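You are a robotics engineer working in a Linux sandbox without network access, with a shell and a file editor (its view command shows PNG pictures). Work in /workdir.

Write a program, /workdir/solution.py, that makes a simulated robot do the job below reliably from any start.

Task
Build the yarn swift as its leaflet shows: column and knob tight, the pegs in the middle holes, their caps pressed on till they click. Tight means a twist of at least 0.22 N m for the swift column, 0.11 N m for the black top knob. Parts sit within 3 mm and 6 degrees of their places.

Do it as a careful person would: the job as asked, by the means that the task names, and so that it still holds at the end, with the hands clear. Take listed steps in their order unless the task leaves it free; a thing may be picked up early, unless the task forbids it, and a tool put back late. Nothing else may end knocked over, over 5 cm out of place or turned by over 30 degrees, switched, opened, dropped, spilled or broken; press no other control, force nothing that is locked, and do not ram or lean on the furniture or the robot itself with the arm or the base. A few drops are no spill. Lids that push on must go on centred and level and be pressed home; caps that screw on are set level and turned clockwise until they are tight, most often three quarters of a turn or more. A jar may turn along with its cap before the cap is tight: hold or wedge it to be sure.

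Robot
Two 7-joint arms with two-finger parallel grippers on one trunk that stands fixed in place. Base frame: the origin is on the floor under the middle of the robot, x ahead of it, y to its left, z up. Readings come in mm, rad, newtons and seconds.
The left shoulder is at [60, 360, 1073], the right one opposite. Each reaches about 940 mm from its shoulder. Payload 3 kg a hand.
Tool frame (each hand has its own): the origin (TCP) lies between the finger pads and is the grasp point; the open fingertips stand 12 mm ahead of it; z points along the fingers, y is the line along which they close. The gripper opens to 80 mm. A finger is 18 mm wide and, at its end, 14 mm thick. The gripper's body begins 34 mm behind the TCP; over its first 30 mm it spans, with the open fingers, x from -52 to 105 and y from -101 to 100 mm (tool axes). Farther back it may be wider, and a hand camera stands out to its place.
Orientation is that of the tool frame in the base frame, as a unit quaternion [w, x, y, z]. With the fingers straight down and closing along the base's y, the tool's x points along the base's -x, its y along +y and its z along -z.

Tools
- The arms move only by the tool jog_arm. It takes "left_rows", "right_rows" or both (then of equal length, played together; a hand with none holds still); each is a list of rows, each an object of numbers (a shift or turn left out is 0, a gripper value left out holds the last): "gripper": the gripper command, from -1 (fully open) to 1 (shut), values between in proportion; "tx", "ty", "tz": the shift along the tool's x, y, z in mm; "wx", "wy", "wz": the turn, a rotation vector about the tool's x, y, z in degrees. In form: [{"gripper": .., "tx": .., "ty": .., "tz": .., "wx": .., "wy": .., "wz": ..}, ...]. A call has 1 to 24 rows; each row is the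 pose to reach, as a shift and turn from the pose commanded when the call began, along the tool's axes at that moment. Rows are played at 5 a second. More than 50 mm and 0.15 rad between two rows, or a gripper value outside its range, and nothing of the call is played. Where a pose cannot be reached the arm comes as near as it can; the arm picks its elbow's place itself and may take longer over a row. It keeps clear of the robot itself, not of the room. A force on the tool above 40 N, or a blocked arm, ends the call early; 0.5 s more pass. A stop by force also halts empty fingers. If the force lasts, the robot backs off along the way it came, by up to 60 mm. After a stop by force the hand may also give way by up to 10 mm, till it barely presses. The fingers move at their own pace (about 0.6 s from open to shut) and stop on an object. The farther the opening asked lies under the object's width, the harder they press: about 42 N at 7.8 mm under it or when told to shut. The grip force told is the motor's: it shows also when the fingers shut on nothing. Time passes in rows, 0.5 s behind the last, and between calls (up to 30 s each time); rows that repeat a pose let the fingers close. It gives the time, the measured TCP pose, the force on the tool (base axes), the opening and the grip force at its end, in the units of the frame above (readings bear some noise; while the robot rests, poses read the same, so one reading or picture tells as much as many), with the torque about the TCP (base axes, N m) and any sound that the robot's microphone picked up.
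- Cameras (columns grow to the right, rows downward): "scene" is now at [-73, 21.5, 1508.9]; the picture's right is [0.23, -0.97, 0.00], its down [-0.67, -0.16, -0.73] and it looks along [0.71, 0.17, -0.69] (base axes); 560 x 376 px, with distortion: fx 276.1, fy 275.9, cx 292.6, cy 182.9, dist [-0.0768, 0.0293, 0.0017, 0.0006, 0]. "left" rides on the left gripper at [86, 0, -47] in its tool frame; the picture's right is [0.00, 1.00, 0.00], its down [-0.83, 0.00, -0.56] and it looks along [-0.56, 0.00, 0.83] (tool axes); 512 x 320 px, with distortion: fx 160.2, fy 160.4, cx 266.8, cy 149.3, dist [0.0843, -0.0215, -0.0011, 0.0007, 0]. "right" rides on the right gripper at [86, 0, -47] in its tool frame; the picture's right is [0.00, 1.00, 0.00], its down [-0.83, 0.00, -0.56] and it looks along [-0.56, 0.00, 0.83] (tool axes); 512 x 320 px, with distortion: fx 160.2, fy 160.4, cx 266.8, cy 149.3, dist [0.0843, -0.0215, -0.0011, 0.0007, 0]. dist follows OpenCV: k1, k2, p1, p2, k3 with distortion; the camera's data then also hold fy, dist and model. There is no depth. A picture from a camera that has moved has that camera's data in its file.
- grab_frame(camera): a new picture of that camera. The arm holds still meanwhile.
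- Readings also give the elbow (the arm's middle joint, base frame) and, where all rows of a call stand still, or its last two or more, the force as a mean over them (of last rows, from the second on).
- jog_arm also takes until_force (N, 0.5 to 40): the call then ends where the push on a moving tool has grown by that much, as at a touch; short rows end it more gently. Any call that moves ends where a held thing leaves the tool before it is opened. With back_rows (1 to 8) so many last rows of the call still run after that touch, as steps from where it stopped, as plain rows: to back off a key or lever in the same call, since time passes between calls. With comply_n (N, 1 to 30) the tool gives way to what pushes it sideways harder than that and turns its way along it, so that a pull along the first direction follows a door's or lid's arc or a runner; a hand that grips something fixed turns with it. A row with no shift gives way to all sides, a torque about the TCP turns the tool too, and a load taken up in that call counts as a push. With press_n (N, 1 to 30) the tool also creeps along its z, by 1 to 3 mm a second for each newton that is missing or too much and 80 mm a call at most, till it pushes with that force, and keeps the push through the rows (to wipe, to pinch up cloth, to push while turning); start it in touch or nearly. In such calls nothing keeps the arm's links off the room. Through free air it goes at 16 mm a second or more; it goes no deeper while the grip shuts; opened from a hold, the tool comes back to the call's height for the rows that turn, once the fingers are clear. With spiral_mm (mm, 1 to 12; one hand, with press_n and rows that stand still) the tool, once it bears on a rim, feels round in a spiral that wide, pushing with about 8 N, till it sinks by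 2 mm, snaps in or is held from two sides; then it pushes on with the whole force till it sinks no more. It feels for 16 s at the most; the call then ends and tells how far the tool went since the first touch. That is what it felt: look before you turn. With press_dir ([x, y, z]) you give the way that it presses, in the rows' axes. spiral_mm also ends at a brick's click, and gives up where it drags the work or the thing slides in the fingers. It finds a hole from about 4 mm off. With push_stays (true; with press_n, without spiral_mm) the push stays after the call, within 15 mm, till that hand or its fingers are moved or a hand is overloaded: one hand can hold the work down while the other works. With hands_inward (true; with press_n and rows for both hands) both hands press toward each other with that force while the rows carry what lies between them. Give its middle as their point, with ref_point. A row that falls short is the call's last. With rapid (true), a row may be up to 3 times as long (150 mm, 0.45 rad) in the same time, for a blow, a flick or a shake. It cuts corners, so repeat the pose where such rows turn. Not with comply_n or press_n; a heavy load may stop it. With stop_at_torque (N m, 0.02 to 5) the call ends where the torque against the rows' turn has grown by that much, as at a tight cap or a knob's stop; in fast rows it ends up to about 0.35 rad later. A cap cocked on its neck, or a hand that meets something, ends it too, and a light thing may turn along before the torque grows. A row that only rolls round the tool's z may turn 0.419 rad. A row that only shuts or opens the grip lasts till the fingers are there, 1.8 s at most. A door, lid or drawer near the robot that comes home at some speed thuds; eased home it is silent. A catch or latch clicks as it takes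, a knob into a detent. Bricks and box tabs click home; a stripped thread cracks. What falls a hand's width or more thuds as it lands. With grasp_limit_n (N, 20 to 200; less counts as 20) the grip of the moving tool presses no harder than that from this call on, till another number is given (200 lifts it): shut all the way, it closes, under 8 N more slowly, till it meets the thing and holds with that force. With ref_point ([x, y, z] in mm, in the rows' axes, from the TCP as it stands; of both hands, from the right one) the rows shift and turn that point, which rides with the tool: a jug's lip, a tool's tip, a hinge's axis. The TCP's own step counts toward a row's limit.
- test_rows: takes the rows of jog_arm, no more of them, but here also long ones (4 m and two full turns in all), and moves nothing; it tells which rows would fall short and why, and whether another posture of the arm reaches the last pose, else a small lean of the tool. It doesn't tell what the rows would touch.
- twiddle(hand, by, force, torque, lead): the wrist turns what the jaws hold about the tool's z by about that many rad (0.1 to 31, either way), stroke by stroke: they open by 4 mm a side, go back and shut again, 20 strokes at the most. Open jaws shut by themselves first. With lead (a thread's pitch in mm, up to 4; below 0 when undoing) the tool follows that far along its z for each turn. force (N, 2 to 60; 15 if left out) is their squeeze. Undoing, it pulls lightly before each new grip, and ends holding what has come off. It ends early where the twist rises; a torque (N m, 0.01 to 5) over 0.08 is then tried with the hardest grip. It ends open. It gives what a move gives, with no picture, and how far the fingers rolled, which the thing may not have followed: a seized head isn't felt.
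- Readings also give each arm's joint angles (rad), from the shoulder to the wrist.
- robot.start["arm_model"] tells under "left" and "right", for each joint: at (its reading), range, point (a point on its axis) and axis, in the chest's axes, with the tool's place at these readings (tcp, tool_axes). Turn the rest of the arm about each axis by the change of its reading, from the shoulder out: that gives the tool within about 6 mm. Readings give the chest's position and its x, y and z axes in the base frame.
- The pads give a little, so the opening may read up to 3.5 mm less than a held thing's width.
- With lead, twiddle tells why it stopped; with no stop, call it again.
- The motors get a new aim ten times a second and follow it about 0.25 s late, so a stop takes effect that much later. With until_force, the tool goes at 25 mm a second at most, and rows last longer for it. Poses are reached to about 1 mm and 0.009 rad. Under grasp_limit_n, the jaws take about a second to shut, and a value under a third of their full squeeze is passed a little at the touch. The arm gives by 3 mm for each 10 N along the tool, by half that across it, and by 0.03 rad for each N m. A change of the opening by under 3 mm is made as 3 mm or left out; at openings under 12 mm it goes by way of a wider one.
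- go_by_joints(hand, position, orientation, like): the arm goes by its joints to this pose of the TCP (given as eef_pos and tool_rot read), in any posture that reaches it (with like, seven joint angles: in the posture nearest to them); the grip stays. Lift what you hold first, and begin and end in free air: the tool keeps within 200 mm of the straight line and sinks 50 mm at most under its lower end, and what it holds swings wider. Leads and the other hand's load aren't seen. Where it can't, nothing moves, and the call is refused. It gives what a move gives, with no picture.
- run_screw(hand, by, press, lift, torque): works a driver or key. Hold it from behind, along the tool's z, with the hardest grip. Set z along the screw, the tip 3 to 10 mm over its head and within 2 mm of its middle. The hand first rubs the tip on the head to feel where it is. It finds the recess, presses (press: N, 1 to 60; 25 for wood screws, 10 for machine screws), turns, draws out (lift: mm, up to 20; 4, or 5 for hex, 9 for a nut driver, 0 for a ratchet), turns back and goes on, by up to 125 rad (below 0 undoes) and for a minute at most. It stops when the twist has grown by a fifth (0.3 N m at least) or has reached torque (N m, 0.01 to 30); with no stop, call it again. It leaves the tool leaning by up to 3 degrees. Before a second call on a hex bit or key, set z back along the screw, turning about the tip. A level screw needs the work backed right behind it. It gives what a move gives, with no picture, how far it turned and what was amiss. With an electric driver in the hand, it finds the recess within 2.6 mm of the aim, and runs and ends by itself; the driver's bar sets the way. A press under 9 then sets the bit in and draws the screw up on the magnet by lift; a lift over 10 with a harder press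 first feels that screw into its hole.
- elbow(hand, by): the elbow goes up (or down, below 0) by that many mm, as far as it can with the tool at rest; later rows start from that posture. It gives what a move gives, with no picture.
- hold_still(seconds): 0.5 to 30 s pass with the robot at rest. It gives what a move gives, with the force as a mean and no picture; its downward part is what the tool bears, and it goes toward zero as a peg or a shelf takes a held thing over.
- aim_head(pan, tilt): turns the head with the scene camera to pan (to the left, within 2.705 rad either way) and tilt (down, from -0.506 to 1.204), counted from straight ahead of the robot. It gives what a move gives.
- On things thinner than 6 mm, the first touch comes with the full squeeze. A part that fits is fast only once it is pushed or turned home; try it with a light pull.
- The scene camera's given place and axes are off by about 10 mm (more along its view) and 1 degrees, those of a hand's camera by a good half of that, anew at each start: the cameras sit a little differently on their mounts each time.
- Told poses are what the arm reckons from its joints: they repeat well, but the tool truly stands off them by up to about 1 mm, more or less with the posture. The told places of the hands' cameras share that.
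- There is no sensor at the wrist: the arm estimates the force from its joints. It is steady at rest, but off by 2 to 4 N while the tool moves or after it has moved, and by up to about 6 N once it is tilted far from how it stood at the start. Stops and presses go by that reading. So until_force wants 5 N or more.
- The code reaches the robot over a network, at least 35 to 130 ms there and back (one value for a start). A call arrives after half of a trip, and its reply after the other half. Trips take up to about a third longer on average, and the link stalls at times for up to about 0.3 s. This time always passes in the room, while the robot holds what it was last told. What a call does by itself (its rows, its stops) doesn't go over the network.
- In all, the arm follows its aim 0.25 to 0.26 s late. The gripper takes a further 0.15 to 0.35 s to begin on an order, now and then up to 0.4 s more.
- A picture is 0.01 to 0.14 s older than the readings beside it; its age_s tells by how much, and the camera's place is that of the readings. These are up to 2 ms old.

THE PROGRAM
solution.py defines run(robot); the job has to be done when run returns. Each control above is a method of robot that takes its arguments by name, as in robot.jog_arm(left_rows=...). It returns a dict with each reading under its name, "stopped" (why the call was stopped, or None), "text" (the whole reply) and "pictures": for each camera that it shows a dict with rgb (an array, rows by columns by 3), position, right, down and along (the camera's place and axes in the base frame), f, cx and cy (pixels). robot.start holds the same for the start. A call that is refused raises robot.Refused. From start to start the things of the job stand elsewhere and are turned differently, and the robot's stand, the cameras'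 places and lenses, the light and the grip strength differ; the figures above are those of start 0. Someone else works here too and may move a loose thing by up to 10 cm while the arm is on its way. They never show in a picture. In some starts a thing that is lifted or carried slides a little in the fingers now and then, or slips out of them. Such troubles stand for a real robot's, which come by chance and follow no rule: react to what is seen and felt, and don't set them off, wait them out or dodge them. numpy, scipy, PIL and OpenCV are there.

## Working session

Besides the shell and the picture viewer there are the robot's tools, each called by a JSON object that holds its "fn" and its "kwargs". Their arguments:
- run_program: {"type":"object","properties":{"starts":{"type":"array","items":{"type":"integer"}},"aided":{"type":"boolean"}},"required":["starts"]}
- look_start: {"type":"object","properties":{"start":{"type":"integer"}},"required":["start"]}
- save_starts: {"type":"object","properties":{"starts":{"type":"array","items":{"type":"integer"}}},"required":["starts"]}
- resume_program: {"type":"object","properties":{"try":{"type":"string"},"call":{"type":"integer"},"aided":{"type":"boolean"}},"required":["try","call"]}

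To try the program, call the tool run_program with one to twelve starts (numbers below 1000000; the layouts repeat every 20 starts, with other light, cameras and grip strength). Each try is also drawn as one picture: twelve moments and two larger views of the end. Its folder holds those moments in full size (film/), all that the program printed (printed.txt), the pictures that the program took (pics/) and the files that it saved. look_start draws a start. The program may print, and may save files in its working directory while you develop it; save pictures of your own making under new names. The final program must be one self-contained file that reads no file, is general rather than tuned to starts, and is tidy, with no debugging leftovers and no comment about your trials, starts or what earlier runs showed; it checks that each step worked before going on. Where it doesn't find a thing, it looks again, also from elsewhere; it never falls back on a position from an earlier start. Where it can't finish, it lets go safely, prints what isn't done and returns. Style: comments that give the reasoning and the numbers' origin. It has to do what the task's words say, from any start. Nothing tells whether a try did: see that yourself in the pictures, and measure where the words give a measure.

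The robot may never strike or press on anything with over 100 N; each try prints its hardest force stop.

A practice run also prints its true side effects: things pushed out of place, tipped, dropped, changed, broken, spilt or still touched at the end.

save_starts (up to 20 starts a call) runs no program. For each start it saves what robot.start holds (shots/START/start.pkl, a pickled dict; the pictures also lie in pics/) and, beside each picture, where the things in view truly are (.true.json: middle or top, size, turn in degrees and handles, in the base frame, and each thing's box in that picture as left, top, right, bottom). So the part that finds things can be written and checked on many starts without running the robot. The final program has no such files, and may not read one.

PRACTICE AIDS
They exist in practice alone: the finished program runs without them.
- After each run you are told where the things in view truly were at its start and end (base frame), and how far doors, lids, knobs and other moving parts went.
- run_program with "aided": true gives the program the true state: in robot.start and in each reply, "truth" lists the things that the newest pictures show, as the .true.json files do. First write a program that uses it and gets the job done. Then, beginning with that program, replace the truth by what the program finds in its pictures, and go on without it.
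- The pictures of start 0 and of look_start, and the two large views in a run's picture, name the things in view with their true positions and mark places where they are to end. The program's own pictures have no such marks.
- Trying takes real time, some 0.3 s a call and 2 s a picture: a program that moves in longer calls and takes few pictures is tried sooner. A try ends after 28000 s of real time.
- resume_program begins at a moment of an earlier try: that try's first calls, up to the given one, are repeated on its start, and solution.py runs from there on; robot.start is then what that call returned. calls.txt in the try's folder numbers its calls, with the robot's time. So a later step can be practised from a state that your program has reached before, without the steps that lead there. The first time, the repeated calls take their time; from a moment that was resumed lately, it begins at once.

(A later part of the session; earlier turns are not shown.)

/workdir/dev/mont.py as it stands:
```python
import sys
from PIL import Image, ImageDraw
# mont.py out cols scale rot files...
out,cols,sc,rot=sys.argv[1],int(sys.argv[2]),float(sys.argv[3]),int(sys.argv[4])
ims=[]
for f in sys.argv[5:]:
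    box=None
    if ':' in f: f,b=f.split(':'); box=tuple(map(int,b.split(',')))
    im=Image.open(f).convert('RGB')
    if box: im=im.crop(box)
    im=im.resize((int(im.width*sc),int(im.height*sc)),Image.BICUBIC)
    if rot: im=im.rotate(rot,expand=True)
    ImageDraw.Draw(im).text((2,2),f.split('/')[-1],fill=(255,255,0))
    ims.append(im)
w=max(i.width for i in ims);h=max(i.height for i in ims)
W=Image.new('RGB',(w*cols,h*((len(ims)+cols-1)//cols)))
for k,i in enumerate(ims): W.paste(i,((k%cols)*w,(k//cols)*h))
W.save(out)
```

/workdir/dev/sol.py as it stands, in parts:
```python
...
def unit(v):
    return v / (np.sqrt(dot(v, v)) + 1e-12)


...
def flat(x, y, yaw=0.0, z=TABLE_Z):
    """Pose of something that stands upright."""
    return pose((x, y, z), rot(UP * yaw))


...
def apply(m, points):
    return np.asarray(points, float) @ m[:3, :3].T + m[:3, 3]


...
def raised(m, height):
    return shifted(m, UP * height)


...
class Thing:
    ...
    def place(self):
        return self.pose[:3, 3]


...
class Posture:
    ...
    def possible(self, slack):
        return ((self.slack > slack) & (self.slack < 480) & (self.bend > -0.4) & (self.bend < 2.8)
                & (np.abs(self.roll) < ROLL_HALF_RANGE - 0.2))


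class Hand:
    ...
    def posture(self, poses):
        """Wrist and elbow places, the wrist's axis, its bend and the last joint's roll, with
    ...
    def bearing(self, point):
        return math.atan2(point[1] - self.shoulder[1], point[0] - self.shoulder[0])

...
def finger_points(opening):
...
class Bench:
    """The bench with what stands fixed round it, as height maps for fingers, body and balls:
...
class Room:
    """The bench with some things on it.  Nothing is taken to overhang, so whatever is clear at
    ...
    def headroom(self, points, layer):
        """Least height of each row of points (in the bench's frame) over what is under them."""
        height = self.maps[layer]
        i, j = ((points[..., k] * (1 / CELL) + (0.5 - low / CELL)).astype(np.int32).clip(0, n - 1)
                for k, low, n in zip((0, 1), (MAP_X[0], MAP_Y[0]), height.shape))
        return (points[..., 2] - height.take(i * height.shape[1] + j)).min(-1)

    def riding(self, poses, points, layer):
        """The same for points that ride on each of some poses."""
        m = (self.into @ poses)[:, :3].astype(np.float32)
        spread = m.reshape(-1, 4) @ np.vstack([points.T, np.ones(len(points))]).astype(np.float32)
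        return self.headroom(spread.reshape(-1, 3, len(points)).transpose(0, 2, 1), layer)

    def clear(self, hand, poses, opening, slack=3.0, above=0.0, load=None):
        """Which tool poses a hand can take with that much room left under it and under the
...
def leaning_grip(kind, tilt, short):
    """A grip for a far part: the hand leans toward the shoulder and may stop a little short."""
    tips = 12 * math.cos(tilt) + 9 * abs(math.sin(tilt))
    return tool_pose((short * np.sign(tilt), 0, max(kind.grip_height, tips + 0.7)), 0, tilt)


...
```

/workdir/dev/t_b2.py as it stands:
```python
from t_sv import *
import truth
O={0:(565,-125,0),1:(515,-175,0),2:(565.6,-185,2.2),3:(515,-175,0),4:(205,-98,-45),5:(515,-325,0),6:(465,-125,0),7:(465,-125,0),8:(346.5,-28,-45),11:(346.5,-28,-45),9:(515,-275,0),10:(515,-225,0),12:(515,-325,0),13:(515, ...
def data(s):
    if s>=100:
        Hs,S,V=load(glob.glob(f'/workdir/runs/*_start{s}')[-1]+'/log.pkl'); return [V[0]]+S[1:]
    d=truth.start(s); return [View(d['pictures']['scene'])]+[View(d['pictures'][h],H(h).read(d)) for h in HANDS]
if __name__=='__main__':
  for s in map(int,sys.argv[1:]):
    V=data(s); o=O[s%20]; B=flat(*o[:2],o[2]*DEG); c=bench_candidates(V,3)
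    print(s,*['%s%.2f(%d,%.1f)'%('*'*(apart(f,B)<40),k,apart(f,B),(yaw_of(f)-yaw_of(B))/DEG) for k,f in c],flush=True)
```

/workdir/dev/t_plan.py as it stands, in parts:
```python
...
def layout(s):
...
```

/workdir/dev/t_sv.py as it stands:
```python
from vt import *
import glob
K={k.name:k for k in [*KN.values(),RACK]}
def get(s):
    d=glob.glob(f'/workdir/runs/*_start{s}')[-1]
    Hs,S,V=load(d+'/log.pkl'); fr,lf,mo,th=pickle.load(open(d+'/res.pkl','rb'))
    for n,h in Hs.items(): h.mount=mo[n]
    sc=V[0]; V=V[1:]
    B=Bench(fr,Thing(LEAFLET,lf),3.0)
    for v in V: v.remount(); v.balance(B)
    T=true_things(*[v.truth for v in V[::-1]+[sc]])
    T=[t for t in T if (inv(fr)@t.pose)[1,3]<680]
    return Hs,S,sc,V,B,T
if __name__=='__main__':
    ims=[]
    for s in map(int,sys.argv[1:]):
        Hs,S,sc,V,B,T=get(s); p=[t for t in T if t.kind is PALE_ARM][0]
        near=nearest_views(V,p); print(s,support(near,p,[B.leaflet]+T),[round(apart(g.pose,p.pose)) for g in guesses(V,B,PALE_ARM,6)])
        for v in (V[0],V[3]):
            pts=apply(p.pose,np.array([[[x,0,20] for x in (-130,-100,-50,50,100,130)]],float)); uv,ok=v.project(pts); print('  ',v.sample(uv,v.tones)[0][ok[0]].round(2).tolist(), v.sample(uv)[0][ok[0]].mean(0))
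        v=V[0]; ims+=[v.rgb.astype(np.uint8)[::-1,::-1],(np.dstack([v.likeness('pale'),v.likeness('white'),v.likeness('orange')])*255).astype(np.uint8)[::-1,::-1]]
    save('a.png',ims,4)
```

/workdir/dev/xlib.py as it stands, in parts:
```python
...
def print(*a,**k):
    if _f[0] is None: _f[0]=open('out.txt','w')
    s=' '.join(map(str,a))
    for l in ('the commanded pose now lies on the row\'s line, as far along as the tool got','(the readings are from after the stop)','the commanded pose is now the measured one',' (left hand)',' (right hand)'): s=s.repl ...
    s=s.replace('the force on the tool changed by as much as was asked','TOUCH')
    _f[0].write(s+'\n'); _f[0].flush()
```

{"fn": "run_program", "kwargs": {"starts": [145,147,149,141,142], "aided": true}}

```text
start 145: the program ran to its end; ended at 5 s after 2 calls; force stops 0; side effects: none; picture: runs/026_start145/film.png
truly, at the start (base frame, mm): studded swift foot middle [685.0, 63.0, 762.0], turned -179.0 degrees; cross foot middle [676.0, -90.0, 756.0], turned 25.0 degrees; white bearing ring middle [716.0, 122.0, 748.0], turned 158.0 degrees; brass washer middle [637.0, 142.0, 747.0], turned 4.0 degrees; pale swift arm middle [715.0, 200.0, 755.0], turned 0.0 degrees; dark swift arm middle [790.0, 300.0, 755.0], turned 5.0 degrees; skein peg middle [581.0, -190.0, 791.0], turned -95.0 degrees; skein peg middle [622.0, -194.0, 791.0], turned -95.0 degrees; skein peg middle [664.0, -198.0, 791.0], turned -95.0 degrees; skein peg middle [706.0, -202.0, 791.0], turned -95.0 degrees; swift column middle [789.0, -196.0, 785.0], turned 123.0 degrees; black top knob middle [895.0, -214.0, 757.0], turned -157.0 degrees; green peg cap middle [589.0, -294.0, 754.0], turned -51.0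 degrees; green peg cap middle [656.0, -273.0, 754.0], turned 174.0 degrees; green peg cap middle [733.0, -286.0, 754.0], turned -170.0 degrees; green peg cap middle [844.0, -40.0, 754.0], turned 131.0 degrees
truly, at the end (base frame, mm): studded swift foot middle [685.0, 63.0, 762.0], turned -179.0 degrees; cross foot middle [676.0, -90.0, 756.0], turned 25.0 degrees; white bearing ring middle [716.0, 122.0, 748.0], turned 158.0 degrees; brass washer middle [637.0, 142.0, 747.0], turned 4.0 degrees; pale swift arm middle [715.0, 200.0, 755.0], turned 0.0 degrees; dark swift arm middle [790.0, 300.0, 755.0], turned 5.0 degrees; skein peg middle [581.0, -190.0, 791.0], turned -95.0 degrees; skein peg middle [622.0, -194.0, 791.0], turned -95.0 degrees; skein peg middle [664.0, -198.0, 791.0], turned -95.0 degrees; skein peg middle [706.0, -202.0, 791.0], turned -95.0 degrees; swift column middle [789.0, -196.0, 785.0], turned 123.0 degrees; black top knob middle [895.0, -214.0, 757.0], turned -157.0 degrees; green peg cap middle [589.0, -294.0, 754.0], turned -51.0 degrees; green peg cap middle [656.0, -273.0, 754.0], turned 174.0 degrees; green peg cap middle [733.0, -286.0, 754.0], turned -170.0 degrees; green peg cap middle [844.0, -40.0, 754.0], turned 131.0 degrees

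start 147: the program ran to its end; ended at 5 s after 2 calls; force stops 0; side effects: none; picture: runs/026_start147/film.png
truly, at the start (base frame, mm): studded swift foot middle [614.0, 221.0, 762.0], turned -168.0 degrees; cross foot middle [603.0, 99.0, 756.0], turned 19.0 degrees; white bearing ring middle [615.0, 311.0, 748.0], turned 94.0 degrees; brass washer middle [537.0, 314.0, 747.0], turned 134.0 degrees; pale swift arm middle [654.0, 404.0, 755.0], turned -2.0 degrees; dark swift arm middle [749.0, 480.0, 755.0], turned 6.0 degrees; skein peg middle [548.0, 0.0, 791.0], turned -110.0 degrees; skein peg middle [587.0, -15.0, 791.0], turned -110.0 degrees; skein peg middle [627.0, -29.0, 791.0], turned -110.0 degrees; skein peg middle [666.0, -44.0, 791.0], turned -110.0 degrees; swift column middle [784.0, 141.0, 785.0], turned -132.0 degrees; black top knob middle [885.0, -29.0, 757.0], turned -117.0 degrees; green peg cap middle [485.0, -86.0, 754.0], turned -129.0 degrees; green peg cap middle [656.0, -100.0, 754.0], turned 86.0 degrees; green peg cap middle [784.0, 50.0, 754.0], turned 138.0 degrees; green peg cap middle [724.0, -90.0, 754.0], turned -37.0 degrees
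truly, at the end (base frame, mm): studded swift foot middle [614.0, 221.0, 762.0], turned -168.0 degrees; cross foot middle [603.0, 99.0, 756.0], turned 19.0 degrees; white bearing ring middle [615.0, 311.0, 748.0], turned 94.0 degrees; brass washer middle [537.0, 314.0, 747.0], turned 134.0 degrees; pale swift arm middle [654.0, 404.0, 755.0], turned -2.0 degrees; dark swift arm middle [749.0, 480.0, 755.0], turned 6.0 degrees; skein peg middle [548.0, 0.0, 791.0], turned -110.0 degrees; skein peg middle [587.0, -15.0, 791.0], turned -110.0 degrees; skein peg middle [627.0, -29.0, 791.0], turned -110.0 degrees; skein peg middle [666.0, -44.0, 791.0], turned -110.0 degrees; swift column middle [784.0, 141.0, 785.0], turned -132.0 degrees; black top knob middle [885.0, -29.0, 757.0], turned -117.0 degrees; green peg cap middle [485.0, -86.0, 754.0], turned -129.0 degrees; green peg cap middle [656.0, -100.0, 754.0], turned 86.0 degrees; green peg cap middle [784.0, 50.0, 754.0], turned 138.0 degrees; green peg cap middle [724.0, -90.0, 754.0], turned -37.0 degrees

start 149: the program ran to its end; ended at 17 s after 13 calls; force stops 0; side effects: ys guard2 is still touched; picture: runs/026_start149/film.png
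truly, at the start (base frame, mm): studded swift foot middle [647.0, 127.0, 762.0], turned 37.0 degrees; cross foot middle [738.0, -88.0, 756.0], turned -2.0 degrees; white bearing ring middle [825.0, 112.0, 748.0], turned 162.0 degrees; brass washer middle [817.0, 185.0, 747.0], turned -150.0 degrees; pale swift arm middle [710.0, 252.0, 755.0], turned 0.0 degrees; dark swift arm middle [704.0, 322.0, 755.0], turned -9.0 degrees; skein peg middle [613.0, -185.0, 791.0], turned -75.0 degrees; skein peg middle [654.0, -174.0, 791.0], turned -75.0 degrees; skein peg middle [694.0, -163.0, 791.0], turned -75.0 degrees; skein peg middle [735.0, -152.0, 791.0], turned -75.0 degrees; swift column middle [747.0, -7.0, 785.0], turned -81.0 degrees; black top knob middle [812.0, -151.0, 757.0], turned 70.0 degrees; green peg cap middle [595.0, -37.0, 754.0], turned -15.0 degrees; green peg cap middle [653.0, -239.0, 754.0], turned 83.0 degrees; green peg cap middle [929.0, -205.0, 754.0], turned 96.0 degrees; green peg cap middle [858.0, -229.0, 754.0], turned -119.0 degrees
truly, at the end (base frame, mm): studded swift foot middle [647.0, 127.0, 762.0], turned 37.0 degrees; cross foot middle [738.0, -88.0, 756.0], turned -2.0 degrees; white bearing ring middle [825.0, 112.0, 748.0], turned 162.0 degrees; brass washer middle [817.0, 185.0, 747.0], turned -150.0 degrees; pale swift arm middle [710.0, 252.0, 755.0], turned 0.0 degrees; dark swift arm middle [704.0, 322.0, 755.0], turned -9.0 degrees; skein peg middle [613.0, -185.0, 791.0], turned -75.0 degrees; skein peg middle [654.0, -174.0, 791.0], turned -75.0 degrees; skein peg middle [694.0, -163.0, 791.0], turned -75.0 degrees; skein peg middle [735.0, -152.0, 791.0], turned -75.0 degrees; swift column middle [747.0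, -7.0, 785.0], turned -81.0 degrees; black top knob middle [812.0, -151.0, 757.0], turned 70.0 degrees; green peg cap middle [595.0, -37.0, 754.0], turned -15.0 degrees; green peg cap middle [653.0, -239.0, 754.0], turned 83.0 degrees; green peg cap middle [902.0, -235.0, 800.0], turned 95.0 degrees; green peg cap middle [858.0, -229.0, 754.0], turned -119.0 degrees

start 141: the program ran to its end; ended at 25 s after 17 calls; force stops 0; side effects: none; picture: runs/026_start141/film.png
truly, at the start (base frame, mm): studded swift foot middle [696.0, 176.0, 762.0], turned -91.0 degrees; cross foot middle [674.0, 4.0, 756.0], turned -4.0 degrees; white bearing ring middle [822.0, 254.0, 748.0], turned 108.0 degrees; brass washer middle [759.0, 295.0, 747.0], turned 153.0 degrees; pale swift arm middle [710.0, 351.0, 755.0], turned 3.0 degrees; dark swift arm middle [700.0, 450.0, 755.0], turned 4.0 degrees; skein peg middle [582.0, -57.0, 791.0], turned -90.0 degrees; skein peg middle [624.0, -57.0, 791.0], turned -90.0 degrees; skein peg middle [666.0, -57.0, 791.0], turned -90.0 degrees; skein peg middle [708.0, -57.0, 791.0], turned -90.0 degrees; swift column middle [843.0, -74.0, 785.0], turned -160.0 degrees; black top knob middle [793.0, 94.0, 757.0], turned -171.0 degrees; green peg cap middle [582.0, -117.0, 754.0], turned -46.0 degrees; green peg cap middle [640.0, -115.0, 754.0], turned -100.0 degrees; green peg cap middle [781.0, -65.0, 754.0], turned 30.0 degrees; green peg cap middle [899.0, -86.0, 754.0], turned 94.0 degrees
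truly, at the end (base frame, mm): studded swift foot middle [696.0, 176.0, 762.0], turned -91.0 degrees; cross foot middle [674.0, 4.0, 756.0], turned -4.0 degrees; white bearing ring middle [822.0, 254.0, 748.0], turned 108.0 degrees; brass washer middle [759.0, 295.0, 747.0], turned 153.0 degrees; pale swift arm middle [710.0, 351.0, 755.0], turned 3.0 degrees; dark swift arm middle [700.0, 450.0, 755.0], turned 4.0 degrees; skein peg middle [582.0, -57.0, 791.0], turned -90.0 degrees; skein peg middle [624.0, -57.0, 791.0], turned -90.0 degrees; skein peg middle [666.0, -57.0, 791.0], turned -90.0 degrees; skein peg middle [708.0, -57.0, 791.0], turned -90.0 degrees; swift column middle [788.0, -99.0, 762.0], turned 101.0 degrees; black top knob middle [793.0, 94.0, 757.0], turned -171.0 degrees; green peg cap middle [582.0, -117.0, 754.0], turned -46.0 degrees; green peg cap middle [640.0, -115.0, 754.0], turned -100.0 degrees; green peg cap middle [769.0, -40.0, 754.0], turned 28.0 degrees; green peg cap middle [896.0, -87.0, 754.0], turned 94.0 degrees

start 142: the program ran to its end; ended at 19 s after 13 calls; force stops 0; side effects: ys knob is still touched; picture: runs/026_start142/film.png
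truly, at the start (base frame, mm): studded swift foot middle [818.0, 260.0, 762.0], turned -110.0 degrees; cross foot middle [695.0, 108.0, 756.0], turned -97.0 degrees; white bearing ring middle [650.0, 332.0, 748.0], turned 20.0 degrees; brass washer middle [626.0, 130.0, 747.0], turned 121.0 degrees; pale swift arm middle [729.0, 461.0, 755.0], turned 2.0 degrees; dark swift arm middle [765.0, 410.0, 755.0], turned 0.0 degrees; skein peg middle [627.0, -49.0, 791.0], turned -94.0 degrees; skein peg middle [669.0, -52.0, 791.0], turned -94.0 degrees; skein peg middle [711.0, -55.0, 791.0], turned -94.0 degrees; skein peg middle [753.0, -58.0, 791.0], turned -94.0 degrees; swift column middle [867.0, 70.0, 785.0], turned -131.0 degrees; black top knob middle [909.0, -100.0, 757.0], turned -96.0 degrees; green peg cap middle [604.0, -135.0, 754.0], turned -177.0 degrees; green peg cap middle [784.0, -106.0, 754.0], turned -113.0 degrees; green peg cap middle [856.0, -137.0, 754.0], turned 0.0 degrees; green peg cap middle [771.0, 2.0, 754.0], turned 2.0 degrees
truly, at the end (base frame, mm): studded swift foot middle [818.0, 260.0, 762.0], turned -110.0 degrees; cross foot middle [695.0, 108.0, 756.0], turned -97.0 degrees; white bearing ring middle [650.0, 332.0, 748.0], turned 20.0 degrees; brass washer middle [626.0, 130.0, 747.0], turned 121.0 degrees; pale swift arm middle [729.0, 461.0, 755.0], turned 2.0 degrees; dark swift arm middle [765.0, 410.0, 755.0], turned 0.0 degrees; skein peg middle [627.0, -49.0, 791.0], turned -94.0 degrees; skein peg middle [669.0, -52.0, 791.0], turned -94.0 degrees; skein peg middle [711.0, -55.0, 791.0], turned -94.0 degrees; skein peg middle [753.0, -58.0, 791.0], turned -94.0 degrees; swift column middle [867.0, 70.0, 785.0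], turned -131.0 degrees; black top knob middle [869.0, -102.0, 803.0], turned -96.0 degrees; green peg cap middle [604.0, -135.0, 754.0], turned -177.0 degrees; green peg cap middle [784.0, -106.0, 754.0], turned -113.0 degrees; green peg cap middle [856.0, -137.0, 754.0], turned 0.0 degrees; green peg cap middle [771.0, 2.0, 754.0], turned 2.0 degrees
```

```bash
cd /workdir; for s in 145 147 149 141 142; do echo == $s; cut -c1-220 runs/026_start$s/out.txt; done; ls runs/026_start141/film; python3 dev/mont.py view/a.png 4 0.8 0 runs/026_start141/film/*
```

```text
== 145
black knob [ 895. -214.  745.] 0 tilt 19.99999999999997 slack -7.603283048766684
== 147
black knob [885. -29. 745.] 0 tilt 19.99999999999997 slack -43.22105469426924
== 149
green cap [ 929. -205.  745.] 1 tilt 47.00000000000003 slack 1.5606788514335221
hover [ 922.8 -212.2  785.1] lag [-0.13 -0.35 -0.26] F [-0.7 -1.3 -1. ] open 33.6 None ([929.0, -205.0, 754.0], 0)
[ 382.9 -318.9 1044. ] [ 383.25 -320.31 1048.45]
at [ 922.6 -212.   760. ] lag [-0.27 -0.21 -0.33] F [-2.6 -1.  -2.2] open 33.6 None ([929.0, -205.0, 754.0], 0)
grip [ 922.6 -212.1  759.9] lag [-0.27 -0.31 -0.43] F [-2.6 -1.  -2.3] open 22.7 None ([929.0, -205.0, 754.0], 0)
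up [ 923.1 -212.1  774.8] lag [ 0.16 -0.22 -0.37] F [-0.9 -1.6 -2.4] open 22.7 None ([929.0, -205.0, 770.0], 0)
back [ 895.9 -242.1  805. ] lag [-0.23 -0.31 -0.12] F [-2.2 -0.5 -1.9] open 22.7 None ([902.0, -235.0, 800.0], 0)
== 141
green cap [899. -86. 745.] 3 tilt 38.0 slack 7.36095454501185
hover [900.7 -85.2 804.6] lag [0.07 0.15 0.42] F [1.5 1.8 0.1] open 0.0 None ([899.0, -86.0, 754.0], 0)
[ 371.  -261.9 1068. ] [ 370.41 -258.57 1067.96]
at [900.5 -85.6 779.2] lag [-0.07 -0.13  0.14] F [0.7 0.7 0.7] open 0.0 None ([899.0, -86.0, 754.0], 0)
pressed [901.1 -85.5 777.4] lag [ 0.5  -0.09  1.4 ] F [0.6 0.2 3.3] open 0.0 None ([899.0, -86.0, 754.0], 0)
drag [881.8 -92.2 776.7] lag [-0.02  0.08  0.7 ] F [1.7 1.7 0.8] open 0.0 None ([896.0, -87.0, 754.0], 0)
drag [863.2 -99.2 775.4] lag [ 0.17 -0.05 -0.6 ] F [2.1 2.2 0.2] open 0.0 None ([896.0, -87.0, 754.0], 0)
drag [ 844.6 -105.6  776.8] lag [0.35 0.42 0.8 ] F [3.8 1.9 2. ] open 0.0 None ([896.0, -87.0, 754.0], 0)
up [ 844.  -106.   800.5] lag [-0.17  0.01 -0.35] F [ 2.1  1.7 -1.2] open 0.0 None ([896.0, -87.0, 754.0], 0)
== 142
black knob [ 909. -101.  745.] 21 tilt 47.0 slack 12.056130399798462
hover [ 900.2 -101.3  791.9] lag [ 0.14 -0.1  -0.07] F [ 0.3  1.7 -0.6] open 42.0 None ([909.0, -100.0, 757.0], 0)
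[ 367.  -249.1 1064. ] [ 372.71 -265.92 1067.67]
at [ 900.3 -101.6  765.7] lag [ 0.21 -0.31 -0.91] F [-0.6  1.6  2.5] open 42.0 None ([909.0, -100.0, 757.0], 0)
grip [ 900.4 -101.8  766.7] lag [ 0.31 -0.51  0.09] F [-0.3  1.6  0.9] open 30.0 None ([909.0, -101.0, 759.0], 0)
up [ 900.  -101.9  781.1] lag [-0.06 -0.43 -0.36] F [-1.5  0.9 -1. ] open 30.0 None ([909.0, -102.0, 773.0], 0)
back [ 860.1 -102.4  811.2] lag [ 0.02 -0.18 -0.18] F [-0.1  0.5 -1.1] open 30.0 None ([869.0, -102.0, 803.0], 0)
00_0s.png
01_0s.png
02_5s.png
03_5s.png
04_11s.png
05_11s.png
06_16s.png
07_16s.png
08_22s.png
09_22s.png
10_25s.png
11_25s.png
```

View /workdir/runs/026_start141/film.png

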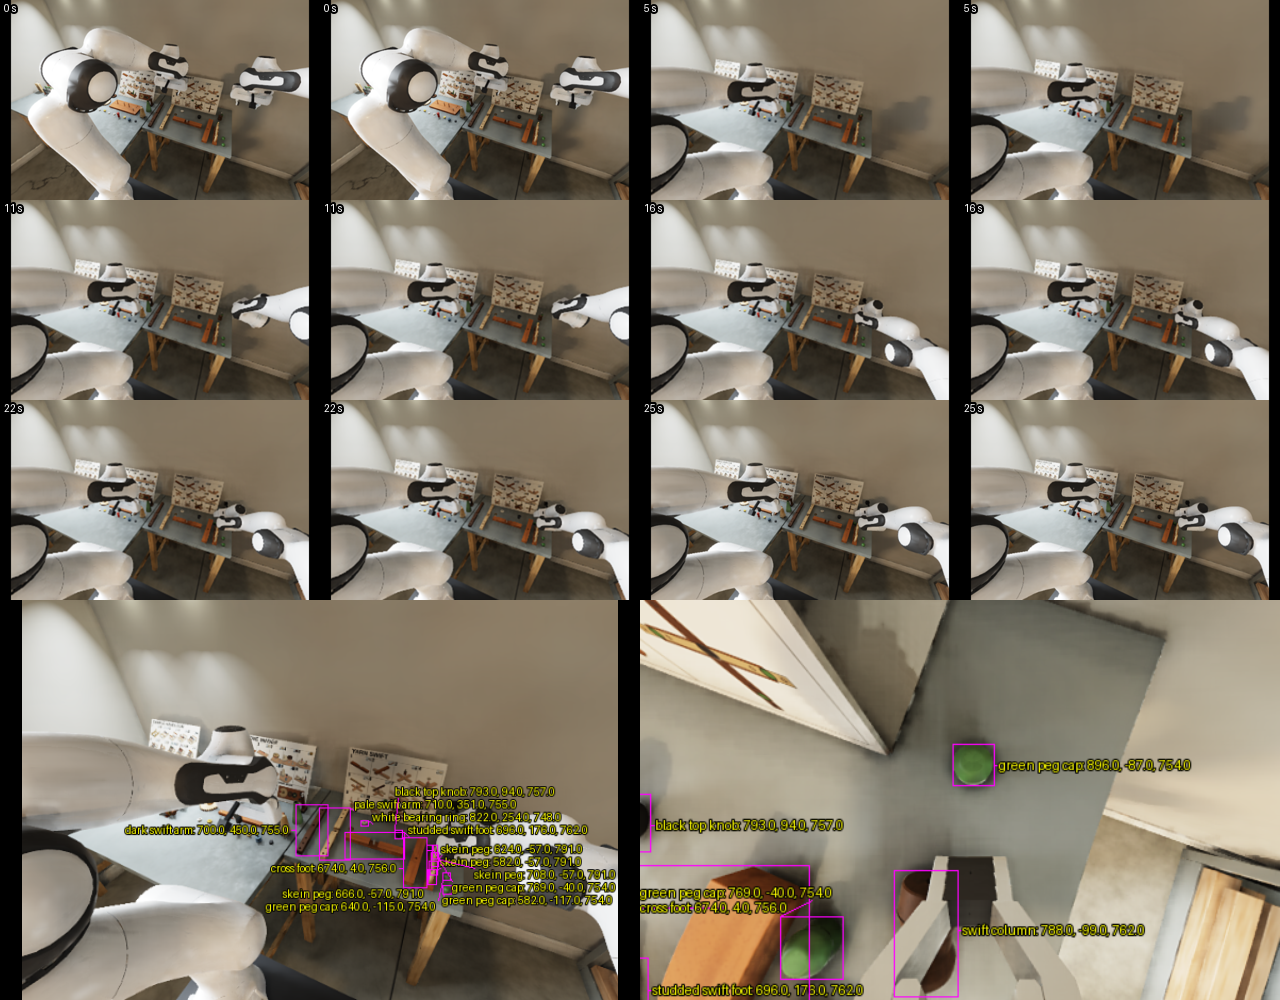

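```bash
cd /workdir/dev
cat > t_far.py <<'E'
from t_plan import *
def why(room,hand,poses,opening):
    arm=hand.posture(poses); back=unit(arm.elbow-arm.wrist)
    balls=[arm.wrist+a*arm.wrist_axis+b*back for a,b in ((-10,0),(30,0),(75,0),(60,80),(60,160),(0,260))]+[poses[:,:3,3]-z*poses[:,:3,2] for z in (160,210,260)]
    bh=np.array([room.headroom(apply(room.into,b[:,None]),2) for b in balls])
    bp=np.array([room.riding(poses,p[None],1)-5 for p in BODY_POINTS])
    return arm,bh,room.riding(poses,finger_points(opening),0),bp
for s,kind,xy in [(1,CAP,(384,89)),(2,KNOB,(346,70)),(5,KNOB,(380,111)),(7,KNOB,(420,96)),(8,COLUMN,(426,97)),(9,CAP,(414,70))]:
  for margin in (2,0,-3,-6):
    B,hands,fixed,T=layout(s); B=Bench(B.frame,B.leaflet,margin if margin>=0 else 0); t=min(T,key=lambda t:np.linalg.norm((inv(B.frame)@t.pose)[:2,3]-xy)); h=hands[1]
    if margin<0: B.maps=Bench(B.frame,B.leaflet,margin).maps
    room=Room(B,[o for o in fixed+T if o is not t and (o.kind is not COLUMN)])
    P=[(tilt,a,sh) for tilt in range(-45,71,5) for a in range(-180,180,4) for sh in (0,5,10)]
    poses=np.array([flat(*t.place[:2],h.bearing(t.place)+math.pi*(tilt>0)+a*DEG)@leaning_grip(kind,tilt*DEG,sh) for tilt,a,sh in P])
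    ok=room.clear(h,poses,kind.grip_width+8+2*max(margin,0),1.0); G=[p for p,o in zip(P,ok) if o]
    print(s,t.kind.name,margin,len(G),{k:[p[1] for p in G if p[0]==k[0] and p[2]==k[1]] for k in sorted({(p[0],p[2]) for p in G})} if len(G)<60 else sorted({p[0] for p in G}))
    if G: break
E
python3 t_far.py
```

```text
1 green cap 2 6 {(30, 10): [-12, -8, -4, 0], (35, 5): [4], (35, 10): [4]}
2 black knob 2 16 {(35, 5): [0, 4, 8], (35, 10): [-4, 0, 4, 8], (40, 10): [4], (45, 10): [-20, -16, -12], (50, 0): [-16, -12], (50, 5): [-16], (50, 10): [-12, -8]}
5 black knob 2 0 {}
5 black knob 0 0 {}
5 black knob -3 0 {}
5 black knob -6 7 {(-20, 10): [8, 12, 16, 40, 44], (-15, 10): [4, 8]}
7 black knob 2 0 {}
7 black knob 0 0 {}
7 black knob -3 1 {(50, 10): [24]}
8 column 2 5 {(-35, 5): [-8], (-35, 10): [-12, -8, -4], (-30, 10): [-8]}
9 green cap 2 0 {}
9 green cap 0 0 {}
9 green cap -3 0 {}
9 green cap -6 0 {}
```

```bash
cd /workdir/dev; cat > t_far2.py <<'E'
from t_plan import *
def boxdist(P,m,lo,hi):
    q=apply(inv(m),P); d=np.maximum(np.array(lo)-q,q-np.array(hi)); return np.where((d<0).all(-1),d.max(-1),np.linalg.norm(d.clip(0),axis=-1))
for s,kind,xy in [(1,CAP,(384,89)),(2,KNOB,(346,70)),(5,KNOB,(380,111)),(7,KNOB,(420,96)),(8,COLUMN,(426,97)),(9,CAP,(414,70))]:
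    B,hands,fixed,T=layout(s); t=min(T,key=lambda t:np.linalg.norm((inv(B.frame)@t.pose)[:2,3]-xy)); h=hands[1]
    P=np.array([(tilt,a,sh,dz) for tilt in range(-45,76,2) for a in range(-70,71,2) for sh in (9,) for dz in ((0,3) if kind is KNOB else (0,))])
    poses=np.array([raised(flat(*t.place[:2],h.bearing(t.place)+math.pi*(tilt>0)+a*DEG)@leaning_grip(kind,tilt*DEG,sh if kind is not COLUMN else 3),dz) for tilt,a,sh,dz in P])
    arm=h.posture(poses); ok=arm.possible(0); poses=poses[ok]; P=P[ok]; arm=h.posture(poses); back=unit(arm.elbow-arm.wrist)
    balls=np.stack([arm.wrist+a*arm.wrist_axis+b*back for a,b in ((-10,0),(30,0),(75,0),(60,80),(60,160),(0,260))]+[poses[:,:3,3]-z*poses[:,:3,2] for z in (160,210,260)],1)
    W=lambda pts:pts@poses[:,:3,:3].transpose(0,2,1)+poses[:,None,:3,3]
    F,Bd=W(finger_points(kind.grip_width+7)),W(BODY_POINTS); L=lambda X:boxdist(X,B.leaflet.pose,(-2,-211,0),(2,211,308)).min(1)
    pg=lambda X:np.min([boxdist(X,p.pose,(-5,-5,0),(5,5,80)).min(1) for p in T if p.kind is PEG],0)
    M=np.array([arm.slack*2,L(F),L(Bd),L(balls)-50,pg(balls)-50,pg(Bd),Bd[...,2].min(1)-745,505-apply(inv(B.frame),Bd)[...,0].max(1),balls[...,2].min(1)-795])
    sc=M.min(0); print(s,t.kind.name,'(2*slack, leaf-finger, leaf-body, leaf-ball, peg-ball, peg-body, table-body, wall, table-ball)')
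    for n in range(3):
        k=sc.argmax(); print('   ',P[k],M[:,k].round(),'bend %.2f'%arm.bend[k],'n>2:',(sc>2).sum()); sc[np.abs(P[:,:2]-P[k,:2]).max(1)<12]=-99
E
python3 t_far2.py
```

```text
1 green cap (2*slack, leaf-finger, leaf-body, leaf-ball, peg-ball, peg-body, table-body, wall, table-ball)
    [35  8  9  0] [18. 21. 21. 93. 16. 64. 22. 58. 85.] bend 0.35 n>2: 91
    [31 -4  9  0] [ 9. 19. 19. 79.  9. 89. 27. 50. 93.] bend 0.46 n>2: 66
    [ 47 -20   9   0] [26. 13. 14. 94.  8. 85.  7. 77. 19.] bend 0.27 n>2: 57
2 black knob (2*slack, leaf-finger, leaf-body, leaf-ball, peg-ball, peg-body, table-body, wall, table-ball)
    [37  6  9  3] [ 18.  49.  33. 136.  20.  30.  29.  97.  87.] bend 0.31 n>2: 304
    [ 47 -16   9   3] [ 26.  41.  54. 138.  17.  48.  17. 115.  23.] bend 0.22 n>2: 236
    [49 -4  9  3] [ 19.  45.  49. 149.  24.  32.  15. 117.  54.] bend 0.04 n>2: 158
5 black knob (2*slack, leaf-finger, leaf-body, leaf-ball, peg-ball, peg-body, table-body, wall, table-ball)
    [-23  44   9   3] [ 12.  15.  10.  61.  87.  66.  11.  45. 122.] bend 0.82 n>2: 297
    [55 52  9  3] [ 34.  17.   7. 122.  87.  65.   7.  48.  67.] bend 0.81 n>2: 234
    [55 38  9  3] [ 79.  12.   7. 120.  46.  42.   7.  67.  67.] bend 0.57 n>2: 144
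7 black knob (2*slack, leaf-finger, leaf-body, leaf-ball, peg-ball, peg-body, table-body, wall, table-ball)
    [51 16  9  3] [26. 19. 21. 99. 13. 72. 12. 41. 50.] bend 0.21 n>2: 108
    [51 28  9  3] [ 13.  24.  27. 108.  39.  67.  12.  22.  76.] bend 0.41 n>2: 75
    [39  6  9  3] [ 19.  10.   5.  73.   9. 100.  27.  28.  81.] bend 0.26 n>2: 17
8 column (2*slack, leaf-finger, leaf-body, leaf-ball, peg-ball, peg-body, table-body, wall, table-ball)
    [-39 -10   9   0] [442.  24.  12.  78.  84.  78.  13.  15. 113.] bend -0.39 n>2: 141
    [ 39 -10   9   0] [442.  24.  12.  78.  84.  78.  60.  15. 113.] bend -0.39 n>2: 89
    [-27  -8   9   0] [389.  21.   6.  54. 107.  90.  36.   6. 151.] bend -0.12 n>2: 56
9 green cap (2*slack, leaf-finger, leaf-body, leaf-ball, peg-ball, peg-body, table-body, wall, table-ball)
    [47 30  9  0] [ 14.  48.  39. 120.  58.  59.   7.  41.  75.] bend 0.45 n>2: 31
    [49 18  9  0] [ 29.  42.  25. 112.  29.  49.   5.  49.  53.] bend 0.23 n>2: 5
    [49  2  9  0] [24. 32.  4. 94.  3. 69.  5. 49.  9.] bend -0.07 n>2: 4
```

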